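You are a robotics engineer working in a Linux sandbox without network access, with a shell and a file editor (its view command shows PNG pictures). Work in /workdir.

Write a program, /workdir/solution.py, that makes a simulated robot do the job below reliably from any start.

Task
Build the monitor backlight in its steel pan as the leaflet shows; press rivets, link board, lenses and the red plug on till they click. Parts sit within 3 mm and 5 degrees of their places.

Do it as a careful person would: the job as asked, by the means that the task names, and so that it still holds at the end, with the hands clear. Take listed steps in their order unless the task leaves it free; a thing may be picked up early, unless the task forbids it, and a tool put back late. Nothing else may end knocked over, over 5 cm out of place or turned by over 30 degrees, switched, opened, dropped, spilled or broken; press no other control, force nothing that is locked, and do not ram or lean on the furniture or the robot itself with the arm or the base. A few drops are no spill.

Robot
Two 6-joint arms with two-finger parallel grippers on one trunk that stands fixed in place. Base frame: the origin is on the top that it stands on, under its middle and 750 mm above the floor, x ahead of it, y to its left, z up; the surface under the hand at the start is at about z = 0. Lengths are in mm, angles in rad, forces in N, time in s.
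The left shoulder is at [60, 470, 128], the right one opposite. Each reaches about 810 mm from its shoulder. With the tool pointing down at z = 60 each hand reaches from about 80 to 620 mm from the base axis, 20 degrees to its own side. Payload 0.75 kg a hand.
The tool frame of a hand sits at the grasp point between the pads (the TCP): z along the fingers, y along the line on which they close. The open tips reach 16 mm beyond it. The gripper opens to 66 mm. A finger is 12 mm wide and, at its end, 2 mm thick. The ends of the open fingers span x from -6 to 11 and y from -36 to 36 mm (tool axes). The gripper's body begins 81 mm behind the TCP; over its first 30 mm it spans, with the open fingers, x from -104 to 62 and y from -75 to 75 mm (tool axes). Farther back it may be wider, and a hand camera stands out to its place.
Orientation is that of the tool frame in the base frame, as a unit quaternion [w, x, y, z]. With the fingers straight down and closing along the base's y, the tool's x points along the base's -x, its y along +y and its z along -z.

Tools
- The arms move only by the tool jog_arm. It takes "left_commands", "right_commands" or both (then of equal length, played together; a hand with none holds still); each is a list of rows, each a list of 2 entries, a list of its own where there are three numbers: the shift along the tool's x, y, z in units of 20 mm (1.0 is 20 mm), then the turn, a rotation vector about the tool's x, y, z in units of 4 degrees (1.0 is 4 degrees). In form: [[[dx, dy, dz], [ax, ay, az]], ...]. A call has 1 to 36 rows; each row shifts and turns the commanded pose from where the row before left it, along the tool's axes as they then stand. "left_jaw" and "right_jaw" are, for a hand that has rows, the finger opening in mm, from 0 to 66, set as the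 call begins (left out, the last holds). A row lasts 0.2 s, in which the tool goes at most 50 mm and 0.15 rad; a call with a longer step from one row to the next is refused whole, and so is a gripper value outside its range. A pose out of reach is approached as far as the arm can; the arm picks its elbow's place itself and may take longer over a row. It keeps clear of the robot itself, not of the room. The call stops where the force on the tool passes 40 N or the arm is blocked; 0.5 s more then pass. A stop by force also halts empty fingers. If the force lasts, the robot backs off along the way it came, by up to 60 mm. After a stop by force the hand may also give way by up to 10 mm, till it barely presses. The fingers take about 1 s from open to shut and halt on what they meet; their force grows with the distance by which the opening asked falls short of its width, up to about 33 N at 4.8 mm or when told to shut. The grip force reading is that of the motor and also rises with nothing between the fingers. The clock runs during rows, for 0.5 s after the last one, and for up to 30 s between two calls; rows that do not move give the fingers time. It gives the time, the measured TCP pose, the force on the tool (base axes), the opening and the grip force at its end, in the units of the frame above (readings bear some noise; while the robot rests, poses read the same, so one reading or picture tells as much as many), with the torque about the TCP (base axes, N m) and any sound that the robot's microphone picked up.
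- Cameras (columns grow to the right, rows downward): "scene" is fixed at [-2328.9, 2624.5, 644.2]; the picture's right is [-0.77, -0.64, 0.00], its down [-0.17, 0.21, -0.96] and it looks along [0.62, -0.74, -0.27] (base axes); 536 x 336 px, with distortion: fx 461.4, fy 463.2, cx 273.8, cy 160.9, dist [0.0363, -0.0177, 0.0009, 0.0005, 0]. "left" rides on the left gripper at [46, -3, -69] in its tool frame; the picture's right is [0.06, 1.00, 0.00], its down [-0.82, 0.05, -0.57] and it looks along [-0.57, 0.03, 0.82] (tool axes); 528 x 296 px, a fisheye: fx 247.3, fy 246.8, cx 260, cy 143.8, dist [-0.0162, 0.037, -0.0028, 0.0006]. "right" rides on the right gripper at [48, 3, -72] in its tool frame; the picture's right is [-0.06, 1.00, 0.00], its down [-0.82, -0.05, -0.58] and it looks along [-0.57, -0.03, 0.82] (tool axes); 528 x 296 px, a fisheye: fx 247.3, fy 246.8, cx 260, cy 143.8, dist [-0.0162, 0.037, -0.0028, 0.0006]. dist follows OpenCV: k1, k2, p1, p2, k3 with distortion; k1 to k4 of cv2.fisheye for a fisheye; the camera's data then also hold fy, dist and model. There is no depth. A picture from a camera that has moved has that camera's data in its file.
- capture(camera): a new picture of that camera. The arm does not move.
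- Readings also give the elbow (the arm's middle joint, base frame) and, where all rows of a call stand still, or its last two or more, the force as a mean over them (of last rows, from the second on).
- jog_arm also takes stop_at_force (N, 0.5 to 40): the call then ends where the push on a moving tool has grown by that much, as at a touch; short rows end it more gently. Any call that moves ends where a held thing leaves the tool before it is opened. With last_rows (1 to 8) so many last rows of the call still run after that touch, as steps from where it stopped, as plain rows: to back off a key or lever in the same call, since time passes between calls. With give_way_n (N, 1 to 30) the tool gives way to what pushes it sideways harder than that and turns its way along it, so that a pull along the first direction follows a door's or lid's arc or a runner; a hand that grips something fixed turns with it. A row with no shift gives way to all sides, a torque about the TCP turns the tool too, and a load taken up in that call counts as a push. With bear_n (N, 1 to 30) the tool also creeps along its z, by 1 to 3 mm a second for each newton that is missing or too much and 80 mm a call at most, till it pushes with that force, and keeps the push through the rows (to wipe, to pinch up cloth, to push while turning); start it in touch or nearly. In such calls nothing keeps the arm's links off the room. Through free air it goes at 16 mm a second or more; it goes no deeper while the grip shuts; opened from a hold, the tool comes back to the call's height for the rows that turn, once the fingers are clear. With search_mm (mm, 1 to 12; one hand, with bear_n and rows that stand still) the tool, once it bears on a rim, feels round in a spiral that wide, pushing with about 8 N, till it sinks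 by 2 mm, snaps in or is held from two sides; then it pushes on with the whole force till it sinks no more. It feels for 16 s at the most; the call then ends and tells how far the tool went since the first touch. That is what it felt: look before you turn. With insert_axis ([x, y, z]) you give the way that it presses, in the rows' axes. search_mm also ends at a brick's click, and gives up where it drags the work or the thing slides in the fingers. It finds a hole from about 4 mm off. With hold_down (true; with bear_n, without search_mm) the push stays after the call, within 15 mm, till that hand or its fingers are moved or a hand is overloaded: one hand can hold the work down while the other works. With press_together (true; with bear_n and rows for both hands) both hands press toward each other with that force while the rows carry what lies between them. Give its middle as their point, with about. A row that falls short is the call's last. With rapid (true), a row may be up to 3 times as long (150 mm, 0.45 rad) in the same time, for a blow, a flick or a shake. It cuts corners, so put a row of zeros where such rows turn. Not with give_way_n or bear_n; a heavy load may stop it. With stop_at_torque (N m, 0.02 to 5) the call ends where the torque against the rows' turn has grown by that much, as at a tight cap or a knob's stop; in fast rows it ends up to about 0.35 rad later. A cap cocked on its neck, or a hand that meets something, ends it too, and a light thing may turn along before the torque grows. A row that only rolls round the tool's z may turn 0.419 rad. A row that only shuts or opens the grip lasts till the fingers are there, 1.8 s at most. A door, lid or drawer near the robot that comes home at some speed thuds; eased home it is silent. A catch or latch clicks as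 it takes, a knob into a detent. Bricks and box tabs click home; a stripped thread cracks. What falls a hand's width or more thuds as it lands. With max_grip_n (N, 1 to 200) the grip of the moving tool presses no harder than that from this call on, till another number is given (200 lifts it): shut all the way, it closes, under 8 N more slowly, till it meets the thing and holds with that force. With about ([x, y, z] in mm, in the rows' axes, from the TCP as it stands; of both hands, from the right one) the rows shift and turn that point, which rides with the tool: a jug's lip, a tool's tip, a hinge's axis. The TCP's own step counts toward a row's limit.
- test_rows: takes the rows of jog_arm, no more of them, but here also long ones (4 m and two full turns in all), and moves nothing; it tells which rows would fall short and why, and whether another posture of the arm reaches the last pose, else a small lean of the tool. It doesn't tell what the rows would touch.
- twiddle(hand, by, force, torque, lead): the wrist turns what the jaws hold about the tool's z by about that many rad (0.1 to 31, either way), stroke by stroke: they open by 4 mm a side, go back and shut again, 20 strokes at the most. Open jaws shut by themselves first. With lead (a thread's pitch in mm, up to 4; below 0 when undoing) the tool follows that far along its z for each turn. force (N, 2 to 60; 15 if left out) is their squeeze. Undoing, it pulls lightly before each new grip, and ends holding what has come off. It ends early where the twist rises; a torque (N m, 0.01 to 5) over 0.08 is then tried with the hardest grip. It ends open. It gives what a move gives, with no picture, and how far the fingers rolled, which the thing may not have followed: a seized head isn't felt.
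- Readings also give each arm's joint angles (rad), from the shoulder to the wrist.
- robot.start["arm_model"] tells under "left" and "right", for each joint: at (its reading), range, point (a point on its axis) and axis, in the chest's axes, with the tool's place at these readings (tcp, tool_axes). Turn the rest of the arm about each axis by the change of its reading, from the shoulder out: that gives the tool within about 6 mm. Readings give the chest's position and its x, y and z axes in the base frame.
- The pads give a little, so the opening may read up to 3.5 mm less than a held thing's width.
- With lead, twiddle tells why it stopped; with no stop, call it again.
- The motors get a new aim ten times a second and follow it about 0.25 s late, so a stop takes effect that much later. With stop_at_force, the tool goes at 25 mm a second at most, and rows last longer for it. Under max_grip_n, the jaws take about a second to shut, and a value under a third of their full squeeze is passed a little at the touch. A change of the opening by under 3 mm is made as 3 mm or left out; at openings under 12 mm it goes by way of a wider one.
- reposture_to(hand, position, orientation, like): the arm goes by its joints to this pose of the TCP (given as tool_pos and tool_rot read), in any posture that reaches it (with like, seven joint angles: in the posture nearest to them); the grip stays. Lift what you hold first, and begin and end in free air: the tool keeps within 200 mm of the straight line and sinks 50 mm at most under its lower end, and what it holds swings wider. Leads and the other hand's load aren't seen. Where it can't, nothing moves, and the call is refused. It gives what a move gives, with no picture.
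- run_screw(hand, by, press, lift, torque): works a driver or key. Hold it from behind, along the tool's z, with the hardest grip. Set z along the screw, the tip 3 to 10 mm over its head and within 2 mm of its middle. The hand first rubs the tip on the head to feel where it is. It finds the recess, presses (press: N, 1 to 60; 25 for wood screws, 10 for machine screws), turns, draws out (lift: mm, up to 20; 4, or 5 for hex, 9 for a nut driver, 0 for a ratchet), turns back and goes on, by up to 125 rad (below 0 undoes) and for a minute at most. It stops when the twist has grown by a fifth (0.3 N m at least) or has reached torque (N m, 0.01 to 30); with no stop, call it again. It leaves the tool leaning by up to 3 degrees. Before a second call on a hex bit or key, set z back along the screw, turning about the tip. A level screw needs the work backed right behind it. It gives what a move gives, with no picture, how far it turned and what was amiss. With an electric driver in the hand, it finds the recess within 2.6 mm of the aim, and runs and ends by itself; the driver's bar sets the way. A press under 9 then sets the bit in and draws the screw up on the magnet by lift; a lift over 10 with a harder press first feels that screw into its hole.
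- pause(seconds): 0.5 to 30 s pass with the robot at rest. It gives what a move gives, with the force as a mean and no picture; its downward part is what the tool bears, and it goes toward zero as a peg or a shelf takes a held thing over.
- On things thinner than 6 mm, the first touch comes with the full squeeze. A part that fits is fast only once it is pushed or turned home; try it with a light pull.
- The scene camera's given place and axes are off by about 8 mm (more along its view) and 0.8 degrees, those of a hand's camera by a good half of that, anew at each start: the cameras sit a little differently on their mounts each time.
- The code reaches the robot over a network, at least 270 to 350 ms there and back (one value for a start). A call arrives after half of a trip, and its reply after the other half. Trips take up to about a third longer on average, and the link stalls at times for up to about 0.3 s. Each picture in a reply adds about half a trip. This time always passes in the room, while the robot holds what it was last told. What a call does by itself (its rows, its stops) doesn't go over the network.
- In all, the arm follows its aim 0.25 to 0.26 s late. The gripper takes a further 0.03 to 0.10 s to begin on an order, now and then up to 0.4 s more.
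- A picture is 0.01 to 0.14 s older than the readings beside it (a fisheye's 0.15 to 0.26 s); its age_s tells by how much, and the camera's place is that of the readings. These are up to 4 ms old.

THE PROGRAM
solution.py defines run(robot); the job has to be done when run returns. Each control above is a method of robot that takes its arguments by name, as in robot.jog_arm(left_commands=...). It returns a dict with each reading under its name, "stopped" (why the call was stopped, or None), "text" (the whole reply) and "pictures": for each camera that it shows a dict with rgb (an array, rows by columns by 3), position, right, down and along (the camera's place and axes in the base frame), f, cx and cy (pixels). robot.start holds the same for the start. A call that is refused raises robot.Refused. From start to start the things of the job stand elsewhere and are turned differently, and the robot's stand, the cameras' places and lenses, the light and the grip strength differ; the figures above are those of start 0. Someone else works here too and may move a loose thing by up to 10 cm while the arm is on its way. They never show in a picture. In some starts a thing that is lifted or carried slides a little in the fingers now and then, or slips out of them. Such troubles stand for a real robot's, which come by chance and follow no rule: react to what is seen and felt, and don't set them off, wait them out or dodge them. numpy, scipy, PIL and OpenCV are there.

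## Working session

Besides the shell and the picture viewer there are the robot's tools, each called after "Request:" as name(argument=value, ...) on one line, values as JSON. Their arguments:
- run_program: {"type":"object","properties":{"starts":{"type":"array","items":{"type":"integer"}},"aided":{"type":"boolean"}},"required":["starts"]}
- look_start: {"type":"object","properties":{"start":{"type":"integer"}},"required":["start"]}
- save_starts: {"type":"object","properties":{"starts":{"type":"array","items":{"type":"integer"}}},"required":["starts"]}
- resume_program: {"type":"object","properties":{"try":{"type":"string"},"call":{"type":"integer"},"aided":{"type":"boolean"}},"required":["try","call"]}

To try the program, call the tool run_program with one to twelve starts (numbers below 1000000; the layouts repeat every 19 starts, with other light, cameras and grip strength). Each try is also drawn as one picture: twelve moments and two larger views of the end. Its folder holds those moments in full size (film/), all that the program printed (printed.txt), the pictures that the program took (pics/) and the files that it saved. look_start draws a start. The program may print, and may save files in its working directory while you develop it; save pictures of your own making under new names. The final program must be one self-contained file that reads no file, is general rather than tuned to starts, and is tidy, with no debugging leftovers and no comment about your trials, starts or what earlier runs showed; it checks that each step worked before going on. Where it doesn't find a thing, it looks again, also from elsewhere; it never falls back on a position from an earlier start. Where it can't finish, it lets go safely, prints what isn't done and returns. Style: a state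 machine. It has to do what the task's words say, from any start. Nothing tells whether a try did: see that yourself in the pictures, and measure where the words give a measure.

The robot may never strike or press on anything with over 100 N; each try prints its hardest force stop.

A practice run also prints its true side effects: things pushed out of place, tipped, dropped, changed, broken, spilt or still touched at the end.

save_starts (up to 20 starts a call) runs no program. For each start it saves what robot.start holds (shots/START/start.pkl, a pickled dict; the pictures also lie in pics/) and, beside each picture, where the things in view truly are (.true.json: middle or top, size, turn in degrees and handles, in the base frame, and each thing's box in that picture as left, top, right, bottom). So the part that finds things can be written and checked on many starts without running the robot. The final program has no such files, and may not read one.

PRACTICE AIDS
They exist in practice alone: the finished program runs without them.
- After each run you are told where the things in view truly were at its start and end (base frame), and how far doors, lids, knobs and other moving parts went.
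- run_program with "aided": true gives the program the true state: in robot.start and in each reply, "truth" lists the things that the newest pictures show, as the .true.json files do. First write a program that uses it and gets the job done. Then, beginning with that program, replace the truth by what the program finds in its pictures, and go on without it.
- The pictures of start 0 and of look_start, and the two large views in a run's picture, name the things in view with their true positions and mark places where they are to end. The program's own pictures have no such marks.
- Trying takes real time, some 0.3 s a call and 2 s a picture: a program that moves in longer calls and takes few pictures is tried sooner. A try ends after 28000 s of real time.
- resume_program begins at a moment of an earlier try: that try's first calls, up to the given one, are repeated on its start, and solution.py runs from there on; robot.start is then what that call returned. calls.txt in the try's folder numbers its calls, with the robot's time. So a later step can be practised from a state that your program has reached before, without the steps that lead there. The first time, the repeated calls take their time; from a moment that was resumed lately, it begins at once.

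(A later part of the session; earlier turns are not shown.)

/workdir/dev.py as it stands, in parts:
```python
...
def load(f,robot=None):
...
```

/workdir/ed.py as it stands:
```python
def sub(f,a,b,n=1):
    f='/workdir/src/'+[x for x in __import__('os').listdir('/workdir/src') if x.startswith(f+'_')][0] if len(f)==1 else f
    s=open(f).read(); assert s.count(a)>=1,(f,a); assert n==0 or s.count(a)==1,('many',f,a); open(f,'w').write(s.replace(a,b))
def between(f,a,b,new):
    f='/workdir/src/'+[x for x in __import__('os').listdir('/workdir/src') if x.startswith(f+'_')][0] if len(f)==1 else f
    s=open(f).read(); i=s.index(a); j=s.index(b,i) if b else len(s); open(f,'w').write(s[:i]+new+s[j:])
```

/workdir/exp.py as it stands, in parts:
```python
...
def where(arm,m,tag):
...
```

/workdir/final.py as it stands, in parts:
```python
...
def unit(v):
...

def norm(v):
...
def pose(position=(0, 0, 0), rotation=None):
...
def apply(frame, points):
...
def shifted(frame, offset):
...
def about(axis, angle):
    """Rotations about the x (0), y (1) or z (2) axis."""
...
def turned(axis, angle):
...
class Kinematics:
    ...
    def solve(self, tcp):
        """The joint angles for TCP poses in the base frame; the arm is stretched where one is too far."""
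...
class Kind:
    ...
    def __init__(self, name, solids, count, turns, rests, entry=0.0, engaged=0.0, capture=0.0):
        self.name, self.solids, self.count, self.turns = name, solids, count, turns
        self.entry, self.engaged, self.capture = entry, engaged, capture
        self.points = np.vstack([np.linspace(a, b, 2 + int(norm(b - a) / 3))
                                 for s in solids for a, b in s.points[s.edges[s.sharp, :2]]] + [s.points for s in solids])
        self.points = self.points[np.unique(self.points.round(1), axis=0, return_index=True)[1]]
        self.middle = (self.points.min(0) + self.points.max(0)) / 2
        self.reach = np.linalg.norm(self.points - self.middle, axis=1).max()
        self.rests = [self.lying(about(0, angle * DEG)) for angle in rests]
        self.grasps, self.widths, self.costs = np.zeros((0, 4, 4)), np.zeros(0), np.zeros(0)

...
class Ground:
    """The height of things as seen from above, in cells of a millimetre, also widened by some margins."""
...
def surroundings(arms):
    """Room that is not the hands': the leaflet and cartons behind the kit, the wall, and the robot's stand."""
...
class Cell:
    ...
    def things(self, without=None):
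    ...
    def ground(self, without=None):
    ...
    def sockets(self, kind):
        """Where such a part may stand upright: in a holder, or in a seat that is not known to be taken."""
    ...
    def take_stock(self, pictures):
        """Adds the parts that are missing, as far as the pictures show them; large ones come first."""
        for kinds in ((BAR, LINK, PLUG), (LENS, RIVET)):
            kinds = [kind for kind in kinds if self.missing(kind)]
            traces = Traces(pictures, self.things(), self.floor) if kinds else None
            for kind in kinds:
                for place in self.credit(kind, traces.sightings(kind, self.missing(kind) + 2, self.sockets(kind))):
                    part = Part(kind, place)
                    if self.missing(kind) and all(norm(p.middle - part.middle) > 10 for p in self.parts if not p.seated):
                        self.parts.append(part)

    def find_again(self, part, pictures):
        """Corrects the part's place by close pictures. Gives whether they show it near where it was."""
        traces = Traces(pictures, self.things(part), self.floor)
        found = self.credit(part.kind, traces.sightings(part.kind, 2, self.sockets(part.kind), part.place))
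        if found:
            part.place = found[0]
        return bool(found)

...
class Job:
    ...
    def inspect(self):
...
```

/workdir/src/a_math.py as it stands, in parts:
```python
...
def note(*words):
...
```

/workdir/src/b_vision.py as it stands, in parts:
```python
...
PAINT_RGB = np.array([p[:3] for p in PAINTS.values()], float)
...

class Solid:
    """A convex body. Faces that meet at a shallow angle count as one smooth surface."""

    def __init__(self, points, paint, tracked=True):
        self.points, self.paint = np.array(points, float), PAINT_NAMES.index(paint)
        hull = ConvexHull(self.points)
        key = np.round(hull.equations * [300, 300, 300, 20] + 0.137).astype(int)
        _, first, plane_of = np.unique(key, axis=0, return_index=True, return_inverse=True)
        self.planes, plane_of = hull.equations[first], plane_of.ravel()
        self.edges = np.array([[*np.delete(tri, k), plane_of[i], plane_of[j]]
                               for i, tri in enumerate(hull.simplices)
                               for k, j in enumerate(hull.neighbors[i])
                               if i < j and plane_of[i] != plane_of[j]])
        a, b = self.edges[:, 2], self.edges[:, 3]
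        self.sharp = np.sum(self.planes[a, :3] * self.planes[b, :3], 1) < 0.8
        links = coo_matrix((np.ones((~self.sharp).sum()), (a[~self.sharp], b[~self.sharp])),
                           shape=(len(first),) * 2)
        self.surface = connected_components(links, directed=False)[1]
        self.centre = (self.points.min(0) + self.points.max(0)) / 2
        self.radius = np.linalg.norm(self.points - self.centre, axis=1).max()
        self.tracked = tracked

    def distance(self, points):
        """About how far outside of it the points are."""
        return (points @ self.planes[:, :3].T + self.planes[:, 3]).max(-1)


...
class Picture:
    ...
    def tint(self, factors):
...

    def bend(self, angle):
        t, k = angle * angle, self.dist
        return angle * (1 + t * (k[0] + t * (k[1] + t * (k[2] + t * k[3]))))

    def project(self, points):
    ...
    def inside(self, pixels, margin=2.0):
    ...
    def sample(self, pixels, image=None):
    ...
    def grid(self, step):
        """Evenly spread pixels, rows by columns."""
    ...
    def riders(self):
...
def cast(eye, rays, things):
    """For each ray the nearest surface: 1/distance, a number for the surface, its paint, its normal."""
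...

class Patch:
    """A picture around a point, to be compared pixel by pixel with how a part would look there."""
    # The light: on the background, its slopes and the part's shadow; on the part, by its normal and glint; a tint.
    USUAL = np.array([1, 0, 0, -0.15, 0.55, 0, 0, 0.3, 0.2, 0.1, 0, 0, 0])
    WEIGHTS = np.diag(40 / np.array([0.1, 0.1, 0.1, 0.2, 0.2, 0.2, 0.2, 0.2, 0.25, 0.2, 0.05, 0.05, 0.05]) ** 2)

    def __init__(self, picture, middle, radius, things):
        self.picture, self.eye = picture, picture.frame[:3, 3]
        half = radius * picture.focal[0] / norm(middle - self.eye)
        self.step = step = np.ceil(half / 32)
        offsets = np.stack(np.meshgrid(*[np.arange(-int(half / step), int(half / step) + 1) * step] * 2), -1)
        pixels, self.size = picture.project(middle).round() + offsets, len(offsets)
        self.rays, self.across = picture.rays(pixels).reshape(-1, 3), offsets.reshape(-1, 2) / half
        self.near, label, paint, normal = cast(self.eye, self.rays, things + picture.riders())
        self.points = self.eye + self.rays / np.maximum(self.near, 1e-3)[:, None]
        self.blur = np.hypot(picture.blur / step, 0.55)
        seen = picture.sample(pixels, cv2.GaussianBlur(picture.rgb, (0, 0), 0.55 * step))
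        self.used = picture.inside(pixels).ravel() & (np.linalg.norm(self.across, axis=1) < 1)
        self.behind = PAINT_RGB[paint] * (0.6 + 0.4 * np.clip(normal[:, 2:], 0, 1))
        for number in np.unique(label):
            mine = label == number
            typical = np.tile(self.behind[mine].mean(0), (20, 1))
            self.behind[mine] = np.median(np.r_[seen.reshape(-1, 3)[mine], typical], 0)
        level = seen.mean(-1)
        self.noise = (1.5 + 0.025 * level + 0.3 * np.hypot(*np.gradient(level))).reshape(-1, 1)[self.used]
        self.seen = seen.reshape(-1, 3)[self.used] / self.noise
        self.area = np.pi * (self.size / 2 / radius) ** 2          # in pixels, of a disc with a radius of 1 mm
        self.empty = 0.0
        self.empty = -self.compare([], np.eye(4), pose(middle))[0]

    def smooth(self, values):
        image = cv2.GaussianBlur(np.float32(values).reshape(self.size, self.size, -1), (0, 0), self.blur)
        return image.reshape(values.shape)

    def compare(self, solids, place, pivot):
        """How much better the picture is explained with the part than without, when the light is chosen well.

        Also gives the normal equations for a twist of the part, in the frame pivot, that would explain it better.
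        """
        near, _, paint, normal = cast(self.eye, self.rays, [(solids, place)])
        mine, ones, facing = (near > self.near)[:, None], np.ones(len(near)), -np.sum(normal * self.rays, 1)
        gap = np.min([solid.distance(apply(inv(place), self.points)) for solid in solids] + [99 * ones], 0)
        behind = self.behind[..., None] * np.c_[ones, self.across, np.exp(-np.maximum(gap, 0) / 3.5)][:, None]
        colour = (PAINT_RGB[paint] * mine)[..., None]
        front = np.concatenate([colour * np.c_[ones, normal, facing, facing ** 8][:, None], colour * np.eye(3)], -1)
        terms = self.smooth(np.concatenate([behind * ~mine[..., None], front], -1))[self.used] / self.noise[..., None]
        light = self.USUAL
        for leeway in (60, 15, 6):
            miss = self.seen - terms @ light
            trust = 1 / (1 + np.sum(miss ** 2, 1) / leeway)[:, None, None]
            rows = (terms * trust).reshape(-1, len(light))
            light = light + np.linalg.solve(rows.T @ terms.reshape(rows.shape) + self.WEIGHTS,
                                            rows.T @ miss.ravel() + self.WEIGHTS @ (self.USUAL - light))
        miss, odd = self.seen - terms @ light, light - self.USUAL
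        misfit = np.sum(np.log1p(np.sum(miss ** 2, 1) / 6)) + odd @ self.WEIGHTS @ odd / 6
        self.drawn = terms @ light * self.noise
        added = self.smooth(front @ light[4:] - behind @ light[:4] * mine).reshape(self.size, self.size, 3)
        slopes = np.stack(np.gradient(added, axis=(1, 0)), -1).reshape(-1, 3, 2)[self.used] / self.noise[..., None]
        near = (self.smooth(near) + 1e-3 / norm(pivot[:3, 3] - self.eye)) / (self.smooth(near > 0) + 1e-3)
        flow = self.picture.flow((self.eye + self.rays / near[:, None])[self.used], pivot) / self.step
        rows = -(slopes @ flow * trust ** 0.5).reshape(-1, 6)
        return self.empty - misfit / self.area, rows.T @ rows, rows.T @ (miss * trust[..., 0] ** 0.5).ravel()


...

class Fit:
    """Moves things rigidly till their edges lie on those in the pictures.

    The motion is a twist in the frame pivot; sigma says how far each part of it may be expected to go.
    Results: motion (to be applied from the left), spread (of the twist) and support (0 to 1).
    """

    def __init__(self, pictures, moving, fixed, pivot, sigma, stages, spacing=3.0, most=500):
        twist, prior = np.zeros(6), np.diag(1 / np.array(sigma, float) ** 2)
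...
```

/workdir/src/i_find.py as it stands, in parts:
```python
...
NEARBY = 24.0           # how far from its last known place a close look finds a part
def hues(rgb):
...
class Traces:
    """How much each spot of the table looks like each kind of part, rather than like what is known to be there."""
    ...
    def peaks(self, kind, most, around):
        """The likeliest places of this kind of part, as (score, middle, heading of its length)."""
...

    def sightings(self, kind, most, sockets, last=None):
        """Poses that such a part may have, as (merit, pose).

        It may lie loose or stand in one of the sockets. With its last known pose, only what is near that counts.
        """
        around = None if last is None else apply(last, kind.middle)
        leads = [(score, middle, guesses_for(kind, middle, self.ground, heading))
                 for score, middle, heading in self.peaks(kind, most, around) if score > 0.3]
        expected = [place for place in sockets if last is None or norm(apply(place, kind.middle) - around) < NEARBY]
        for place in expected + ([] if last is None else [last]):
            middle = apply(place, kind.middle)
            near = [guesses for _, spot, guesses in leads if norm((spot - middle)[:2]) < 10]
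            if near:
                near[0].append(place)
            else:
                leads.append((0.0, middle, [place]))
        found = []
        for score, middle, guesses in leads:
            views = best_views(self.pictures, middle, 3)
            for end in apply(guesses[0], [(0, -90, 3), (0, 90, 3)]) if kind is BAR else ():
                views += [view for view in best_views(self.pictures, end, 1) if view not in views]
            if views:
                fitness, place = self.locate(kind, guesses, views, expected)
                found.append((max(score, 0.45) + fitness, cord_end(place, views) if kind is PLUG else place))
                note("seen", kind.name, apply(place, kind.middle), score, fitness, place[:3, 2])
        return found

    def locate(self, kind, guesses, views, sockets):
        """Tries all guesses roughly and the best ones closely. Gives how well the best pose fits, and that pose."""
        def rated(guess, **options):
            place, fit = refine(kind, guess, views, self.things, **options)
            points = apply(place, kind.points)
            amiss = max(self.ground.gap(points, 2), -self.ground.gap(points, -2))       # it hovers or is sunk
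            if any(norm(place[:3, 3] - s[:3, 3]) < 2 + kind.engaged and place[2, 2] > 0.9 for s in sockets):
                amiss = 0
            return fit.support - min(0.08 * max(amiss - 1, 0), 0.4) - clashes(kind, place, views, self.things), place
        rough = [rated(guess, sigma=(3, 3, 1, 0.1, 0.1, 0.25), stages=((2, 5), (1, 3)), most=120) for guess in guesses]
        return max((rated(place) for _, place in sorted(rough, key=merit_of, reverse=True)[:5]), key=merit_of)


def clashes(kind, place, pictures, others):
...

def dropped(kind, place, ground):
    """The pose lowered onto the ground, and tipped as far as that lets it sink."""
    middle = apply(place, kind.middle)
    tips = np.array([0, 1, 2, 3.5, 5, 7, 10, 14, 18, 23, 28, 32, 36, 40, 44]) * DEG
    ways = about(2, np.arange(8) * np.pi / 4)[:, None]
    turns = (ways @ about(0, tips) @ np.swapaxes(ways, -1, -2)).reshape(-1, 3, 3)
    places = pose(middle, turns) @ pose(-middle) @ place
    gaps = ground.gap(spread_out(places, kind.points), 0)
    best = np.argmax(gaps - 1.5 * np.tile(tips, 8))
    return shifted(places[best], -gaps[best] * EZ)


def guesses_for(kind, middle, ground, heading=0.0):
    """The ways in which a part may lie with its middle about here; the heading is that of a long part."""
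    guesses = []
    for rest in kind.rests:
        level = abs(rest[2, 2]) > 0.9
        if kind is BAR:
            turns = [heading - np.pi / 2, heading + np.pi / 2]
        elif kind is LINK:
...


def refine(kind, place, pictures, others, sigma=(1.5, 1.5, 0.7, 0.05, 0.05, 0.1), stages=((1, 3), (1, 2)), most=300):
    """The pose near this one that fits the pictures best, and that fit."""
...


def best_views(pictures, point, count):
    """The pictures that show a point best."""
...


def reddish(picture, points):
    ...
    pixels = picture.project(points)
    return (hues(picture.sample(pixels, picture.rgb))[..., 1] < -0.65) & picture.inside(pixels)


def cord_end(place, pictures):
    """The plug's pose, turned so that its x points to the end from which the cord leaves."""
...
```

```bash
cd /workdir; python3 - <<'E'
from ed import *
between('b','class Patch:','class Fit:','''class Patch:
    """A picture around a point, to be compared pixel by pixel with how a part would look there."""
    # The light: on the background, its slopes and the part's shadow; on the part, by its normal; gloss; a tint.
    USUAL = np.array([1, 0, 0, -0.3, 0.4, -0.2, 0.13, 0.6, 25, 12, 0, 0, 0])
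    WEIGHTS = np.diag(40 / np.array([0.1, 0.1, 0.1, 0.15, 0.12, 0.12, 0.1, 0.15, 10, 10, 0.05, 0.05, 0.05]) ** 2)

    def __init__(self, picture, middle, radius, things):
        self.eye = picture.frame[:3, 3]
        half = radius * picture.focal[0] / norm(middle - self.eye)
        step = max(half / 24, 1)
        offsets = np.stack(np.meshgrid(*[np.arange(-int(half / step), int(half / step) + 1) * step] * 2), -1)
        pixels, self.size = picture.project(middle).round() + offsets, len(offsets)
        self.rays, across = picture.rays(pixels).reshape(-1, 3), offsets.reshape(-1, 2) / half
        self.near, label, paint, normal = cast(self.eye, self.rays, things + picture.riders())
        self.points = self.eye + self.rays / np.maximum(self.near, 1e-3)[:, None]
        self.blur = np.hypot(picture.blur / step, 0.45)
        seen = picture.sample(pixels, cv2.GaussianBlur(picture.rgb, (0, 0), 0.45 * step))
        self.used = np.flatnonzero(picture.inside(pixels).ravel() & (np.linalg.norm(across, axis=1) < 1))
        behind = PAINT_RGB[paint] * (0.45 + 0.55 * np.clip(normal[:, 2:], 0, 1))
        for number in np.unique(label):
            mine = label == number
            behind[mine] = np.median(np.r_[seen.reshape(-1, 3)[mine], np.tile(behind[mine].mean(0), (20, 1))], 0)
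        self.behind = np.float32(behind[..., None] * np.c_[np.ones(len(across)), across][:, None])
        level = seen.mean(-1)
        self.noise = (1.5 + 0.025 * level + 0.3 * np.hypot(*np.gradient(level))).reshape(-1, 1)[self.used]
        self.seen = seen.reshape(-1, 3)[self.used] / self.noise
        self.area = np.pi * (half / step / radius) ** 2         # in pixels, of a disc with a radius of 1 mm
        self.empty = self.misfit([], np.eye(4))

    def misfit(self, solids, place):
        """How badly the picture is explained with the part in this place, when the light is chosen well."""
        near, _, paint, normal = cast(self.eye, self.rays, [(solids, place)])
        mine, local = near > self.near, apply(inv(place), self.points + (-1, 0.6, 2))
        gap = np.min([solid.distance(local) for solid in solids] + [np.full(len(near), 99)], 0)
        terms = np.zeros((len(near), 3, len(self.USUAL)), np.float32)
        terms[..., :3], terms[..., 3] = self.behind, self.behind[..., 0] * np.exp(-np.maximum(gap, 0) / 4)[:, None]
        colour, normal, rays = PAINT_RGB[paint[mine], :, None], normal[mine], self.rays[mine]
        facing, up = -np.sum(normal * rays, 1), np.maximum(normal[:, 2:], 0)
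        gloss = np.c_[(1 - facing) ** 2, np.maximum(rays[:, 2] + 2 * facing * normal[:, 2], 0) ** 10]
        terms[mine] = np.concatenate([0 * terms[mine, :, :4], colour * np.c_[up ** 0, normal * up][:, None],
                                      colour ** 0 * gloss[:, None], colour * np.eye(3)], -1)
        terms = cv2.GaussianBlur(terms.reshape(self.size, self.size, -1), (5, 5), self.blur).reshape(terms.shape)
        terms, light = (terms[self.used] / self.noise[..., None]).reshape(-1, len(self.USUAL)), self.USUAL
        for leeway in (40, 8):
            miss = self.seen.ravel() - terms @ np.float32(light)
            rows = terms.T * np.repeat(1 / (1 + np.sum(miss.reshape(-1, 3) ** 2, 1) / leeway), 3)
            light = light + np.linalg.solve(rows @ terms + self.WEIGHTS, rows @ miss + self.WEIGHTS @ (self.USUAL - light))
        miss, odd = self.seen - (terms @ np.float32(light)).reshape(-1, 3), light - self.USUAL
        return np.sum(np.log1p(np.sum(miss ** 2, 1) / 6)) + odd @ self.WEIGHTS @ odd / 6

    def gain(self, solids, place):
        """How much better the picture is explained with the part than without."""
        return (self.empty - self.misfit(solids, place)) / self.area / 100


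''')
sub('b','''    def bend(self, angle):''','''    def without_cord(self):
        """A copy in which all that is red is filled in from its surroundings."""
        clear, red = copy.copy(self), cv2.dilate(np.uint8(is_red(self.rgb)), np.ones((5, 5)))
        filled = cv2.inpaint(np.uint8(np.clip(self.rgb, 0, 255)), red, 2, cv2.INPAINT_NS)
        clear.rgb = np.where(red[..., None], filled, self.rgb)
        clear.tint(1)
        return clear

    def bend(self, angle):''')
sub('b','''class Solid:''','''def is_red(rgb):
    return rgb[..., 1] + 12 < 0.52 * (rgb[..., 0] + 12)


class Solid:''')
E
cat > t60.py <<'E'
from dev import *
GT=pickle.load(open('/tmp/gt.pkl','rb')); G={}; t0=0; n0=0
for n,(s,pl) in list(GT.items())[::2]:
    if s<.6: continue
    c,part,P,T=load(f'/tmp/cases/{n}.pkl'); kind=part.kind; things=c.things(part); m=apply(pl,kind.middle)
    pa=[Patch(p if kind is PLUG else p.without_cord(),m,kind.reach+7,things) for p in P]; t=time.time()
    G.setdefault(kind.name,[]).append([np.mean([x.gain(kind.solids,q) for x in pa]) for q in (pl,shifted(pl,(1,0,0)),shifted(pl,(0,2,0)))]); t0+=time.time()-t; n0+=3*len(pa)
print(t0/n0)
for k,v in G.items(): v=np.array(v); print(k,len(v),v.mean(0),np.percentile(v[:,0],[0,10,50,90]))
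E
OMP_NUM_THREADS=1 python3 t60.py
```

```text
0.001590085553598928
lens 33 [2.36 2.15 1.73] [0.93 1.23 2.69 3.03]
plug 16 [3.6  3.2  2.54] [2.06 2.64 3.83 4.31]
rivet 42 [1.84 1.63 1.25] [0.62 1.28 1.75 2.63]
```

```bash
cd /workdir; cat t22.py; python3 - <<'E'
from ed import *
sub('b','''        self.area = np.pi * (half / step / radius) ** 2         # in pixels, of a disc with a radius of 1 mm
''','')
sub('b','return (self.empty - self.misfit(solids, place)) / self.area / 100','return 3 * (self.empty - self.misfit(solids, place)) / (0.75 * self.size ** 2)')
between('i','    def sightings(self','def dropped(','''    def sightings(self, kind, most, sockets, last=None):
        """Poses that such a part may have, as (merit, pose).

        It may lie loose or stand in one of the sockets. With its last known pose, only what is near that counts.
        """
        around = None if last is None else apply(last, kind.middle)
        leads = [(middle, guesses_for(kind, middle, heading, self.ground))
                 for score, middle, heading in self.peaks(kind, most, around) if score > 0.25]
        expected = [place for place in sockets if last is None or norm(apply(place, kind.middle) - around) < NEARBY]
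        for place in expected + ([] if last is None else [last]):
            middle = apply(place, kind.core)
            near = [guesses for spot, guesses in leads if norm((spot - middle)[:2]) < 7]
            if near:
                near[0].append(place)
            else:
                leads.append((middle, [place] + guesses_for(kind, middle, None, self.ground)))
        found = []
        for middle, guesses in leads:
            views = best_views(self.pictures, middle, 3)
            for end in apply(guesses[0], [(0, -90, 3), (0, 90, 3)]) if kind is BAR else ():
                views += [view for view in best_views(self.pictures, end, 1) if view not in views]
            if views:
                merit, place = Locator(kind, middle, views, self.things, self.ground, expected).best(guesses)
                found.append((merit, cord_end(place, views) if kind is PLUG else place))
                note("seen", kind.name, apply(place, kind.middle), merit, place[:3, 2])
        return found


class Locator:
    """Finds how a part lies near a point, standing on the ground or in one of the sockets."""

    def __init__(self, kind, middle, views, things, ground, sockets):
        self.kind, self.views, self.things, self.ground, self.sockets = kind, views, things, ground, sockets
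        self.patches = [Patch(view, middle, kind.reach + 7, things) for view in views]

    def socketed(self, place):
        return place[2, 2] > 0.75 and any(norm(place[:3, 3] - s[:3, 3]) < 2 + self.kind.engaged for s in self.sockets)

    def rated(self, place):
        return np.mean([patch.gain(self.kind.solids, place) for patch in self.patches]), place

    def climb(self, gain, place, steps):
        """Shifts and turns the part step by step for as long as that explains the pictures better."""
        kind = self.kind
        for step in steps:
            for axis in range(6 if kind.turns else 5):
                for way in (step, -step) if axis != 2 or self.socketed(place) else ():
                    before = gain
                    for _ in range(3):
                        turn = pose(kind.core, about(axis % 3, 1.3 * way / kind.reach)) @ pose(-kind.core)
                        moved = place @ turn if axis > 2 else shifted(place, way * np.eye(3)[axis])
                        better, moved = self.rated(moved if self.socketed(moved) else grounded(kind, moved, self.ground))
                        if better <= gain:
                            break
                        gain, place = better, moved
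                    if gain > before:
                        break
        return gain, place

    def judged(self, place):
        """The pose after fitting its edges, with its merit."""
        kind = self.kind
        if kind.reach > 20:
            place, _ = refine(kind, place, self.views, self.things, (3, 3, 1, 0.1, 0.1, 0.25), ((2, 5), (1, 3)), 120)
        place, fit = refine(kind, place, self.views, self.things)
        points, amiss = apply(place, kind.points), 0.0
        if not self.socketed(place):
            hovers, sunk = self.ground.gap(points, 2), -self.ground.gap(points, -2)
            topples = apply(grounded(kind, place, self.ground) - dropped(kind, place, self.ground), kind.middle)[2]
            amiss = 0.2 * np.clip(max(hovers, sunk) - 1, 0, 3) + 0.08 * np.clip(topples - 0.3, 0, 2) * (kind is not PLUG)
        return fit.support + self.rated(place)[0] - amiss, place

    def best(self, guesses):
        """The best pose that these guesses lead to, with its merit."""
        tried = [self.rated(guess) for guess in guesses]
        if max(tried, key=merit_of)[0] < 0.1:
            return max(tried, key=merit_of)
        for count, steps in ((14, (1.6,)), (6, (1.2, 0.6))):
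            tried = [self.climb(*entry, steps) for entry in distinct(self.kind, tried, count)]
        return max((self.judged(place) for _, place in distinct(self.kind, tried, 5)), key=merit_of)


def distinct(kind, rated, count):
    """The best of these rated poses, leaving out those that are much like a better one."""
    kept = []
    for merit, place in sorted(rated, key=merit_of, reverse=True):
        likeness = [np.abs(place[:3, :3].T @ other[:3, :3])[0, 0] * (kind is not BAR) + (kind is BAR) * place[:3, 0] @ other[:3, 0]
                    if kind.turns else 1 for _, other in kept]
        if len(kept) < count and all(place[:3, 2] @ other[:3, 2] < 0.97 or like < 0.97 or norm((place - other)[:3, 3]) > 2.5
                                     for like, (_, other) in zip(likeness, kept)):
            kept.append((merit, place))
    return kept


def grounded(kind, place, ground):
    return shifted(place, -ground.gap(apply(place, kind.points), 0) * EZ)


''')
between('i','def guesses_for(','def refine(','''def guesses_for(kind, middle, heading, ground):
    """The ways in which a part may lie with its bulk about here. A long part needs the heading of its length."""
    if kind.reach < 20:
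        turns = [about(2, heading) @ about(0, tilt * DEG) @ about(2, roll)
                 for tilt, count in ((0, 1), (30, 6), (60, 10), (90, 12), (120, 10), (150, 6), (180, 1))
                 for heading in np.arange(count) * 2 * np.pi / count
                 for roll in np.arange(6 if kind.turns else 1) * np.pi / 6]
        return [grounded(kind, pose(middle, turn) @ pose(-kind.core), ground) for turn in turns]
    if heading is None:
        return []
    along = np.array([np.cos(heading), np.sin(heading), 0])
    return [dropped(kind, pose(middle + slide * along, about(2, heading + turn - (kind is BAR) * np.pi / 2)) @ rest, ground)
            for rest in kind.rests for turn in (0, np.pi) for slide in ((-8, 0, 8) if kind is BAR else (0,))]


''')
sub('g','''        self.reach = np.linalg.norm(self.points - self.middle, axis=1).max()
''','''        self.core, self.reach = solids[0].centre, np.linalg.norm(self.points - self.middle, axis=1).max()
''')
sub('i','''    return (hues(picture.sample(pixels, picture.rgb))[..., 1] < -0.65) & picture.inside(pixels)''','''    return is_red(picture.sample(pixels, picture.rgb)) & picture.inside(pixels)''')
sub('j','''            traces = Traces(pictures, self.things(), self.floor) if kinds else None
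''','''            traces = Traces(shown(kinds[-1], pictures), self.things(), self.floor) if kinds else None
''')
sub('j','traces = Traces(pictures, self.things(part), self.floor)','traces = Traces(shown(part.kind, pictures), self.things(part), self.floor)')
sub('i','def best_views(','''def shown(kind, pictures):
    """The pictures as they show this kind of part best."""
    return pictures if kind is PLUG else [picture.without_cord() for picture in pictures]


def best_views(''')
E
cat > t61.py <<'E'
# find_again on the cached cases, with the last pose taken away
from dev import *
import contextlib
half=int(sys.argv[1]); OUT=[]
for f in sorted(glob.glob(f'/tmp/hyp/{sys.argv[2] if len(sys.argv)>2 else ""}*.pkl'))[half::2]:
    t,mid,H=pickle.load(open(f,'rb')); c,part,P,T=load(f.replace('hyp','cases')); kind=part.kind; part.kind=kind
    if not hasattr(c,'seats'): c.seats=[]
    last=shifted(part.place@turned(0,2.2),0*EZ); last=shifted(last,t['centre']+(2,-2,0)-apply(last,kind.middle)); t0=time.process_time()
    with contextlib.redirect_stdout(io.StringIO()):
        S=Traces(shown(kind,P),c.things(part),c.floor).sightings(kind,2,c.sockets(kind),last)
    m,pl=max(S,key=merit_of); OUT.append((f[9:-4],t['tilt'],m,norm(apply(pl,kind.middle)-t['centre']),np.arccos(np.clip(pl[2,2],-1,1))/DEG-t['tilt'],time.process_time()-t0,pl,sorted(x for x,_ in S)))
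pickle.dump(OUT,open(f'/tmp/loc{half}.pkl','wb'))
E
cat > t62.py <<'E'
import pickle,numpy as np
O=sorted(pickle.load(open('/tmp/loc0.pkl','rb'))+pickle.load(open('/tmp/loc1.pkl','rb')),key=lambda o:o[0])
for k in ('lens','rivet','plug'):
    C=[o for o in O if o[0].startswith(k)]
    if not C: continue
    ok=[o for o in C if o[3]<2.2 and abs(o[4])<14]
    print(k,len(ok),len(C),'merit',np.percentile([o[2] for o in ok],[0,5,50]).round(2),'cpu',np.mean([o[5] for o in C]).round(1))
    print('   ',*[f"{o[0][len(k)+1:-2]} t{o[1]} m{o[2]:.1f} e{o[3]:.1f} dt{o[4]:.0f};" for o in C if not(o[3]<2.2 and abs(o[4])<14)])
E
export OMP_NUM_THREADS=1; time (python3 t61.py 0 & python3 t61.py 1; wait); python3 t62.py
```

```text
from dev import *
import i_find,io,contextlib
rows=[]
for S,f in surveys()[int(sys.argv[1])::2]:
    c=load(f); t0=time.time(); c.parts=c.parts[:1]; c.pan.seated=True; c.refuted=[]; c.seats=list_seats(c.pan)
    c.floor=Ground([(KIT,np.eye(4))]+surroundings(c.arms))
    pics=c.pictures[10:] if len(sys.argv)>2 else c.pictures
    with contextlib.redirect_stdout(open(f'/tmp/stock{S%19}.txt','w')): c.take_stock(pics)
    tr=layout(S); out=[]
    for p in c.parts[1:]:
        if p.kind is BAR: e=min(norm(p.middle-(0,y,19)) for y in REST_YS)+100*(p.place[0,1]>-.99); tilt=0
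        else: e,t=min(((norm(p.middle-m),t) for k,m,t in tr if k is p.kind),key=lambda e:e[0]); tilt=abs(np.arccos(np.clip(p.place[2,2],-1,1))/DEG-t.get('tilt',91 if p.kind is RIVET else 0))
        if e>1.8 or tilt>12: out.append(f'{p.kind.name}({p.middle[0]:.0f},{p.middle[1]:.0f}) e{e:.1f} t{tilt:.0f}')
    print(S%19,len(c.parts)-1,round(time.time()-t0),*out,flush=True); c.pictures=[]
lens 71 71 merit [1.66 1.93 3.75] cpu 1.4
   
rivet 67 106 merit [1.71 1.88 2.51] cpu 1.6
    39_141 t0 m3.0 e7.5 dt178; 39_163 t91 m0.3 e12.6 dt-73; 39_169 t91 m0.4 e10.2 dt-71; 39_177 t0 m3.2 e6.8 dt179; 57_181 t31 m3.5 e6.2 dt124; 57_231 t34 m4.3 e7.2 dt114; 57_297 t91 m2.3 e6.9 dt-4; 57_337 t91 m1.6 e7.2 dt-1; 60_161 t91 m2.4 e2.8 dt-27; 60_315 t91 m2.4 e3.2 dt-27; 62_108 t91 m2.1 e5.3 dt-14; 64_106 t91 m3.7 e6.6 dt-8; 64_146 t91 m3.5 e7.0 dt-3; 65_102 t91 m1.8 e2.9 dt-20; 66_103 t91 m2.0 e4.4 dt66; 68_102 t91 m2.4 e4.5 dt-22; 68_173 t91 m2.3 e2.3 dt-28; 72_103 t91 m2.4 e1.8 dt-20; 72_211 t37 m3.4 e6.0 dt112; 72_296 t180 m3.3 e6.4 dt-179; 72_316 t180 m3.3 e6.5 dt-179; 72_419 t105 m2.6 e3.0 dt-50; 73_199 t34 m3.9 e5.9 dt120; 73_362 t91 m2.9 e5.7 dt-43; 73_382 t91 m3.0 e3.1 dt20; 73_404 t91 m2.3 e8.3 dt58; 73_522 t91 m2.9 e25.4 dt-40; 73_526 t98 m2.8 e4.3 dt-48; 73_583 t98 m-0.0 e2.8 dt28; 73_606 t91 m2.1 e1.9 dt-19; 73_635 t98 m-0.1 e2.8 dt28; 73_659 t91 m2.3 e0.3 dt-14; 73_688 t98 m-0.1 e2.8 dt28; 74_132 t91 m2.1 e5.5 dt-8; 74_189 t180 m3.7 e6.4 dt-178; 74_242 t180 m3.0 e6.3 dt-179; 74_638 t180 m3.7 e6.3 dt-177; 74_671 t180 m3.3 e6.4 dt-178; 74_758 t180 m3.2 e6.3 dt-178;
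plug 34 41 merit [2.14 2.2  3.41] cpu 3.9
    57_1167 t56 m1.6 e9.0 dt-7; 57_1171 t56 m2.2 e5.1 dt47; 57_1180 t9 m0.1 e6.8 dt81; 57_899 t51 m2.0 e4.2 dt39; 57_919 t31 m1.8 e4.1 dt59; 57_928 t44 m1.8 e7.6 dt21; 57_978 t22 m1.6 e8.9 dt40;
real	3m50.399s
user	7m11.974s
sys	0m5.226s
```

```bash
cd /workdir; cat > t63.py <<'E'
from dev import *
GT=pickle.load(open('/tmp/gt.pkl','rb')); O=sorted(pickle.load(open('/tmp/loc0.pkl','rb'))+pickle.load(open('/tmp/loc1.pkl','rb')),key=lambda o:o[0])
for o in O:
    if o[0].startswith(sys.argv[1]) and not(o[3]<2.2 and abs(o[4])<14) and o[0] in GT:
        c,part,P,T=load(f'/tmp/cases/{o[0]}.pkl'); kind=part.kind; things=c.things(part); pl=GT[o[0]][1]
        if not hasattr(c,'seats'): c.seats=[]
        L=Locator(kind,apply(pl,kind.core),shown(kind,P),things,Ground(things),c.sockets(kind))
        print(o[0],o[1],'found %.2f gain %.2f'%(L.judged(o[6])[0],L.rated(o[6])[0]),'| true %.2f gain %.2f grounded %.2f'%(L.judged(pl)[0],L.rated(pl)[0],L.rated(grounded(kind,pl,L.ground))[0]))
E
OMP_NUM_THREADS=1 python3 t63.py rivet
```

```text
rivet_39_163_0 91 found 0.08 gain 0.04 | true 0.63 gain 0.63 grounded -0.47
rivet_39_177_1 0 found 2.94 gain 2.20 | true 2.61 gain 2.34 grounded 1.19
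rivet_57_181_1 31 found 3.40 gain 2.79 | true 3.79 gain 2.93 grounded 2.27
rivet_57_231_1 34 found 3.84 gain 3.34 | true 4.31 gain 3.46 grounded 2.76
rivet_57_297_0 91 found 2.29 gain 1.54 | true 2.49 gain 1.73 grounded 1.75
rivet_57_337_0 91 found 1.65 gain 1.26 | true 2.00 gain 1.35 grounded 1.35
rivet_60_161_1 91 found 2.37 gain 1.96 | true 2.40 gain 1.85 grounded 1.75
rivet_60_315_1 91 found 2.28 gain 1.95 | true 2.45 gain 1.95 grounded 1.96
rivet_62_108_0 91 found 1.97 gain 1.51 | true 1.97 gain 1.31 grounded 1.31
rivet_64_106_0 91 found 3.57 gain 3.01 | true 3.63 gain 2.84 grounded 2.84
rivet_64_146_0 91 found 3.49 gain 2.91 | true 3.66 gain 2.82 grounded 2.81
rivet_65_102_0 91 found 1.59 gain 1.40 | true 1.59 gain 1.08 grounded 1.09
rivet_66_103_0 91 found 1.88 gain 1.56 | true 2.30 gain 1.67 grounded 1.67
rivet_68_102_0 91 found 2.06 gain 1.75 | true 2.28 gain 1.65 grounded 1.59
rivet_68_173_0 91 found 2.21 gain 1.77 | true 2.31 gain 1.60 grounded 1.52
rivet_72_103_0 91 found 2.38 gain 1.98 | true 2.54 gain 1.88 grounded 1.88
rivet_72_296_1 180 found 2.77 gain 1.91 | true 2.73 gain 1.97 grounded 1.97
rivet_72_316_1 180 found 2.85 gain 2.02 | true 2.78 gain 2.06 grounded 2.06
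rivet_72_419_0 105 found 2.57 gain 2.19 | true 2.65 gain 2.63 grounded 2.12
rivet_73_199_1 34 found 3.31 gain 2.78 | true 3.72 gain 2.82 grounded 1.89
rivet_73_382_0 91 found 2.75 gain 2.68 | true 3.11 gain 2.78 grounded 1.64
rivet_73_404_0 91 found 2.15 gain 1.77 | true 2.36 gain 2.30 grounded 1.22
rivet_73_526_0 98 found 2.59 gain 2.15 | true 3.07 gain 2.68 grounded 1.17
rivet_73_606_0 91 found 2.05 gain 1.73 | true 2.43 gain 1.71 grounded 1.70
rivet_73_659_0 91 found 2.31 gain 1.65 | true 2.47 gain 1.68 grounded 1.68
rivet_74_132_1 91 found 2.21 gain 1.61 | true 2.24 gain 1.57 grounded 1.48
rivet_74_189_1 180 found 3.35 gain 2.41 | true 3.29 gain 2.46 grounded 2.48
rivet_74_242_1 180 found 2.74 gain 1.85 | true 2.62 gain 1.87 grounded 1.85
rivet_74_638_1 180 found 3.28 gain 2.36 | true 3.22 gain 2.33 grounded 2.33
rivet_74_671_1 180 found 3.05 gain 2.15 | true 2.97 gain 2.15 grounded 2.16
rivet_74_758_1 180 found 2.96 gain 2.07 | true 2.92 gain 2.09 grounded 2.09
```

```bash
cd /workdir; cat > t64.py <<'E'
from dev import *
import b_vision,inspect,textwrap
src=textwrap.dedent(inspect.getsource(Patch.misfit)).replace("    return np.sum(np.log1p","    self.miss,self.light=miss,light\n    return np.sum(np.log1p"); ns=dict(vars(b_vision)); exec(src,ns); Patch.misfit=ns['misfit']
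GT=pickle.load(open('/tmp/gt.pkl','rb')); O=pickle.load(open('/tmp/loc0.pkl','rb'))+pickle.load(open('/tmp/loc1.pkl','rb')); ims=[]
def img(x,v,g):
    im=np.zeros((x.size**2,3)); im[x.used]=v; return cv2.resize(np.uint8(np.clip(im.reshape(x.size,x.size,3)[...,::-1]*g,0,255)),(130,130),interpolation=cv2.INTER_NEAREST)
for a in sys.argv[1:]:
    o=[o for o in O if o[0].startswith(a)][0]; c,part,P,T=load(f'/tmp/cases/{o[0]}.pkl'); kind=part.kind; things=c.things(part); pl=GT[o[0]][1]
    for p in shown(kind,P)[:2]:
        x=Patch(p,apply(pl,kind.core),kind.reach+7,things); g=200/np.percentile(x.seen*x.noise,90); ims.append(img(x,x.seen*x.noise,g))
        for q in (pl,o[6]):
            x.gain(kind.solids,q); ims+=[img(x,(x.seen-x.miss)*x.noise,g),img(x,128+12*x.miss,1)]
            if q is pl: print(a,x.light)
grid(ims,10)
E
OMP_NUM_THREADS=1 python3 t64.py rivet_64_106 rivet_62_108 rivet_65_102 rivet_68_102 rivet_72_103 rivet_74_132 rivet_74_189
```

```text
rivet_64_106 [ 1.11 -0.03 -0.12 -0.59  0.38 -0.2   0.12  0.67 21.08 21.55  0.03 -0.01 -0.02]
rivet_64_106 [ 1.17 -0.08 -0.14 -0.7   0.34 -0.22  0.07  0.51 20.77  9.96  0.04 -0.01 -0.04]
rivet_62_108 [ 1.14  0.14 -0.07 -0.56  0.18 -0.27  0.15  0.88 29.56 12.32  0.02 -0.02 -0.03]
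rivet_62_108 [ 1.13 -0.03 -0.19 -0.6   0.41 -0.31  0.14  0.65 19.7  20.25  0.03 -0.01 -0.02]
rivet_65_102 [ 1.13  0.1  -0.06 -0.58  0.33 -0.16  0.07  0.7   6.1  22.13  0.03 -0.01 -0.03]
rivet_65_102 [ 1.11 -0.   -0.34 -0.46  0.37 -0.15  0.05  0.57 23.64 11.22  0.04 -0.01 -0.04]
rivet_68_102 [ 1.07  0.04  0.08 -0.53  0.15 -0.24  0.16  0.89 19.94 12.6   0.01 -0.02 -0.04]
rivet_68_102 [ 1.15 -0.04 -0.15 -0.61  0.27 -0.16  0.13  0.52 20.72 17.77  0.03 -0.01 -0.04]
rivet_72_103 [ 1.11 -0.04  0.15 -0.58  0.15 -0.2   0.13  0.96  9.78 17.48  0.02 -0.02 -0.04]
rivet_72_103 [ 1.13 -0.06 -0.04 -0.66  0.32 -0.07  0.12  0.46 29.17  3.9   0.05 -0.01 -0.06]
rivet_74_132 [ 1.07  0.04  0.04 -0.59  0.16 -0.18  0.16  0.84 29.26 12.54  0.02 -0.02 -0.04]
rivet_74_132 [ 1.12  0.04 -0.24 -0.55  0.41 -0.3   0.16  0.65 24.22 23.98  0.03 -0.01 -0.02]
rivet_74_189 [ 1.01 -0.    0.16 -0.26  0.32 -0.2   0.13  0.65 27.8  10.99  0.03 -0.01 -0.03]
rivet_74_189 [ 1.05  0.09  0.04 -0.17  0.43 -0.2   0.14  0.57 34.66 10.29  0.   -0.01  0.02]
```

View /workdir/v/a.png

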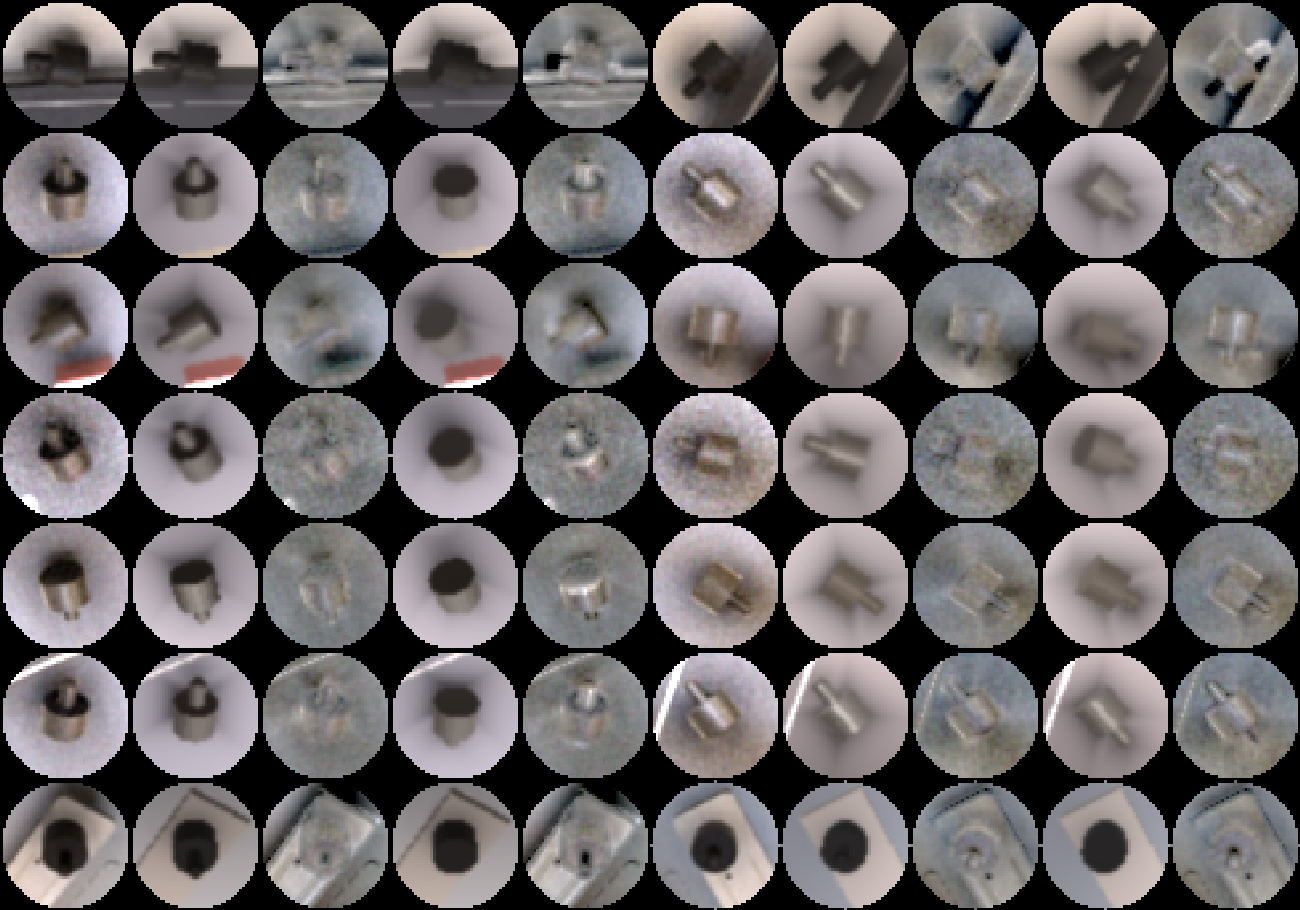

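```bash
cd /workdir; python3 - <<'E'
from ed import *
sub('b','''        self.tracked = tracked
''','''        self.bulk, self.tracked = 0.62 * hull.volume ** (1 / 3), tracked        # the radius of a ball as large
''')
between('b','class Patch:','class Fit:','''PAR=dict(hp=.8,hs=2.5,n0=1.5,n1=.015,n2=.15,lee=6,k=2,w=40)
class Patch:
    """A picture around a point, to be compared pixel by pixel with how a part would look there."""
    # The light: on the background, its slopes and the part's shadow; on the part, by its normal; gloss; a tint.
    USUAL = np.array([1.1, 0, 0, -0.9, 0.35, -0.2, 0.13, 0.65, 25, 15, 0, 0, 0])
    WEIGHTS = np.diag(1 / np.array([0.1, 0.1, 0.1, 0.3, 0.12, 0.12, 0.1, 0.2, 10, 10, 0.05, 0.05, 0.05]) ** 2)
    SUN = unit((-0.3, 0.2, 1))

    def __init__(self, picture, middle, radius, things):
        self.eye = picture.frame[:3, 3]
        half = radius * picture.focal[0] / norm(middle - self.eye)
        step = max(half / 24, 1)
        offsets = np.stack(np.meshgrid(*[np.arange(-int(half / step), int(half / step) + 1) * step] * 2), -1)
        pixels, self.size = picture.project(middle).round() + offsets, len(offsets)
        self.rays, across = picture.rays(pixels).reshape(-1, 3), offsets.reshape(-1, 2) / half
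        self.near, label, paint, normal = cast(self.eye, self.rays, things + picture.riders())
        self.points = self.eye + self.rays / np.maximum(self.near, 1e-3)[:, None]
        self.blur = np.hypot(picture.blur / step, 0.45)
        seen = picture.sample(pixels, cv2.GaussianBlur(picture.rgb, (0, 0), 0.45 * step))
        self.used = np.flatnonzero(picture.inside(pixels).ravel() & (np.linalg.norm(across, axis=1) < 1))
        behind = PAINT_RGB[paint] * (0.45 + 0.55 * np.clip(normal[:, 2:], 0, 1))
        for number in np.unique(label):
            mine = label == number
            behind[mine] = np.median(np.r_[seen.reshape(-1, 3)[mine], np.tile(behind[mine].mean(0), (20, 1))], 0)
        self.behind = np.float32(behind[..., None] * np.c_[np.ones(len(across)), across][:, None])
        level = seen.mean(-1)
        self.noise = (PAR['n0'] + PAR['n1'] * level + PAR['n2'] * np.hypot(*np.gradient(level))).reshape(-1, 1)[self.used]
        self.seen = self.detail(seen).reshape(-1, 3)[self.used] / self.noise
        self.empty = self.misfit([], np.eye(4))

    @staticmethod
    def detail(image):
        """Plays down smooth shading, which is never quite as expected."""
        return image - np.float32(PAR['hp']) * cv2.GaussianBlur(image, (11, 11), PAR['hs'])

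    def misfit(self, solids, place):
        """How badly the picture is explained with the part in this place, when the light is chosen well."""
        near, _, paint, normal = cast(self.eye, self.rays, [(solids, place)])
        mine, shadow = near > self.near, np.zeros(len(near))
        for solid in solids:
            to = apply(place, solid.centre) - self.points
            span = np.maximum(np.sum(to * to, 1), solid.bulk ** 2)
            shadow += solid.bulk ** 2 * np.maximum(to @ self.SUN, 0) ** PAR['k'] / span ** (1 + PAR['k'] / 2)
        terms = np.zeros((len(near), 3, len(self.USUAL)), np.float32)
        terms[..., :3], terms[..., 3] = self.behind, self.behind[..., 0] * np.minimum(shadow, 1)[:, None]
        colour, normal, rays = PAINT_RGB[paint[mine], :, None], normal[mine], self.rays[mine]
        facing, up = -np.sum(normal * rays, 1), np.maximum(normal[:, 2:], 0)
        gloss = np.c_[(1 - facing) ** 2, np.maximum(rays[:, 2] + 2 * facing * normal[:, 2], 0) ** 10]
        terms[mine] = np.concatenate([0 * terms[mine, :, :4], colour * np.c_[up ** 0, normal * up][:, None],
                                      colour ** 0 * gloss[:, None], colour * np.eye(3)], -1)
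        terms = self.detail(cv2.GaussianBlur(terms.reshape(self.size, self.size, -1), (5, 5), self.blur)).reshape(terms.shape)
        terms, light = (terms[self.used] / self.noise[..., None]).reshape(-1, len(self.USUAL)), self.USUAL
        W = self.WEIGHTS * PAR['w']
        for leeway in (40, 8):
            miss = self.seen.ravel() - terms @ np.float32(light)
            rows = terms.T * np.repeat(1 / (1 + np.sum(miss.reshape(-1, 3) ** 2, 1) / leeway), 3)
            light = light + np.linalg.solve(rows @ terms + W, rows @ miss + W @ (self.USUAL - light))
        miss, odd = self.seen - (terms @ np.float32(light)).reshape(-1, 3), light - self.USUAL
        return np.sum(np.log1p(np.sum(miss ** 2, 1) / PAR['lee'])) + odd @ W @ odd / PAR['lee']

    def gain(self, solids, place):
        """How much better the picture is explained with the part than without."""
        return 3 * (self.empty - self.misfit(solids, place)) / (0.75 * self.size ** 2)


''')
E
cat > t65.py <<'E'
# margin of the true pose's gain over the wrong ones, for settings of the dense model
from dev import *
import b_vision
GT=pickle.load(open('/tmp/gt.pkl','rb')); O=pickle.load(open('/tmp/loc0.pkl','rb'))+pickle.load(open('/tmp/loc1.pkl','rb')); C=[]
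for o in O:
    if o[0].startswith('rivet') and o[0] in GT and GT[o[0]][0]>.55 and not o[0].startswith(('rivet_39_16','rivet_73_[3456]')) and (o[3]>2.2 or len(C)%2):
        c,part,P,T=load(f'/tmp/cases/{o[0]}.pkl'); kind=part.kind; things=c.things(part); pl=GT[o[0]][1]; g=Ground(things)
        flip=pl@pose(kind.core)@turned(0,np.pi)@pose(-kind.core); W=[flip]+([o[6]] if o[3]>2.2 or abs(o[4])>14 else [])
        C.append((o[0],kind,things,shown(kind,P),pl,W))
base=dict(b_vision.PAR)
for ch in eval(sys.argv[1]):
    b_vision.PAR.update(base); b_vision.PAR.update(ch); M=[]
    for n,kind,things,P,pl,W in C:
        pa=[Patch(p,apply(pl,kind.core),kind.reach+7,things) for p in P]; G=[np.mean([x.gain(kind.solids,q) for x in pa]) for q in [pl]+W]
        M.append((G[0],G[0]-max(G[1:])))
    M=np.array(M); r=M[:,1]/M[:,0].mean(); print(ch,len(M),'gain',np.percentile(M[:,0],[5,50]),'wins',(r>0).sum(),'rel',np.percentile(r,[5,15,30,50]).round(3),flush=True)
E
export OMP_NUM_THREADS=1; python3 t65.py "[{},dict(hp=0),dict(hp=.6),dict(hp=.9),dict(hp=1),dict(hs=1.5),dict(hs=4),dict(k=1),dict(k=3)]" & python3 t65.py "[dict(n2=0),dict(n2=.3),dict(n1=.005),dict(n1=.03),dict(lee=2),dict(lee=20),dict(lee=60),dict(w=10),dict(w=3)]"; wait
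```

```text
{} 38 gain [0.53 1.55] wins 36 rel [0.   0.01 0.07 0.13]
{'n2': 0} 38 gain [0.62 1.77] wins 35 rel [-0.01  0.01  0.06  0.13]
{'hp': 0} 38 gain [1.72 2.41] wins 35 rel [-0.01  0.01  0.03  0.06]
{'n2': 0.3} 38 gain [0.45 1.39] wins 36 rel [0.   0.01 0.07 0.13]
{'hp': 0.6} 38 gain [0.82 1.89] wins 35 rel [-0.    0.01  0.06  0.1 ]
{'n1': 0.005} 38 gain [0.56 1.65] wins 36 rel [0.   0.01 0.07 0.14]
{'hp': 0.9} 38 gain [0.38 1.3 ] wins 36 rel [0.   0.01 0.07 0.14]
{'n1': 0.03} 38 gain [0.48 1.44] wins 36 rel [0.   0.02 0.06 0.12]
{'hp': 1} 38 gain [0.27 0.97] wins 34 rel [-0.01  0.01  0.08  0.16]
{'lee': 2} 38 gain [0.71 1.92] wins 35 rel [-0.    0.01  0.09  0.14]
{'hs': 1.5} 38 gain [0.45 1.44] wins 37 rel [0.01 0.01 0.06 0.11]
{'lee': 20} 38 gain [0.3  1.15] wins 36 rel [0.   0.01 0.05 0.11]
{'hs': 4} 38 gain [0.58 1.62] wins 35 rel [-0.    0.01  0.06  0.14]
{'lee': 60} 38 gain [0.16 0.77] wins 36 rel [0.   0.01 0.04 0.08]
{'k': 1} 38 gain [0.56 1.65] wins 34 rel [-0.01  0.01  0.06  0.14]
{'w': 10} 38 gain [0.53 1.56] wins 35 rel [-0.    0.01  0.06  0.13]
{'k': 3} 38 gain [0.49 1.51] wins 36 rel [0.   0.01 0.06 0.13]
{'w': 3} 38 gain [0.54 1.58] wins 35 rel [-0.01  0.01  0.06  0.13]
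```

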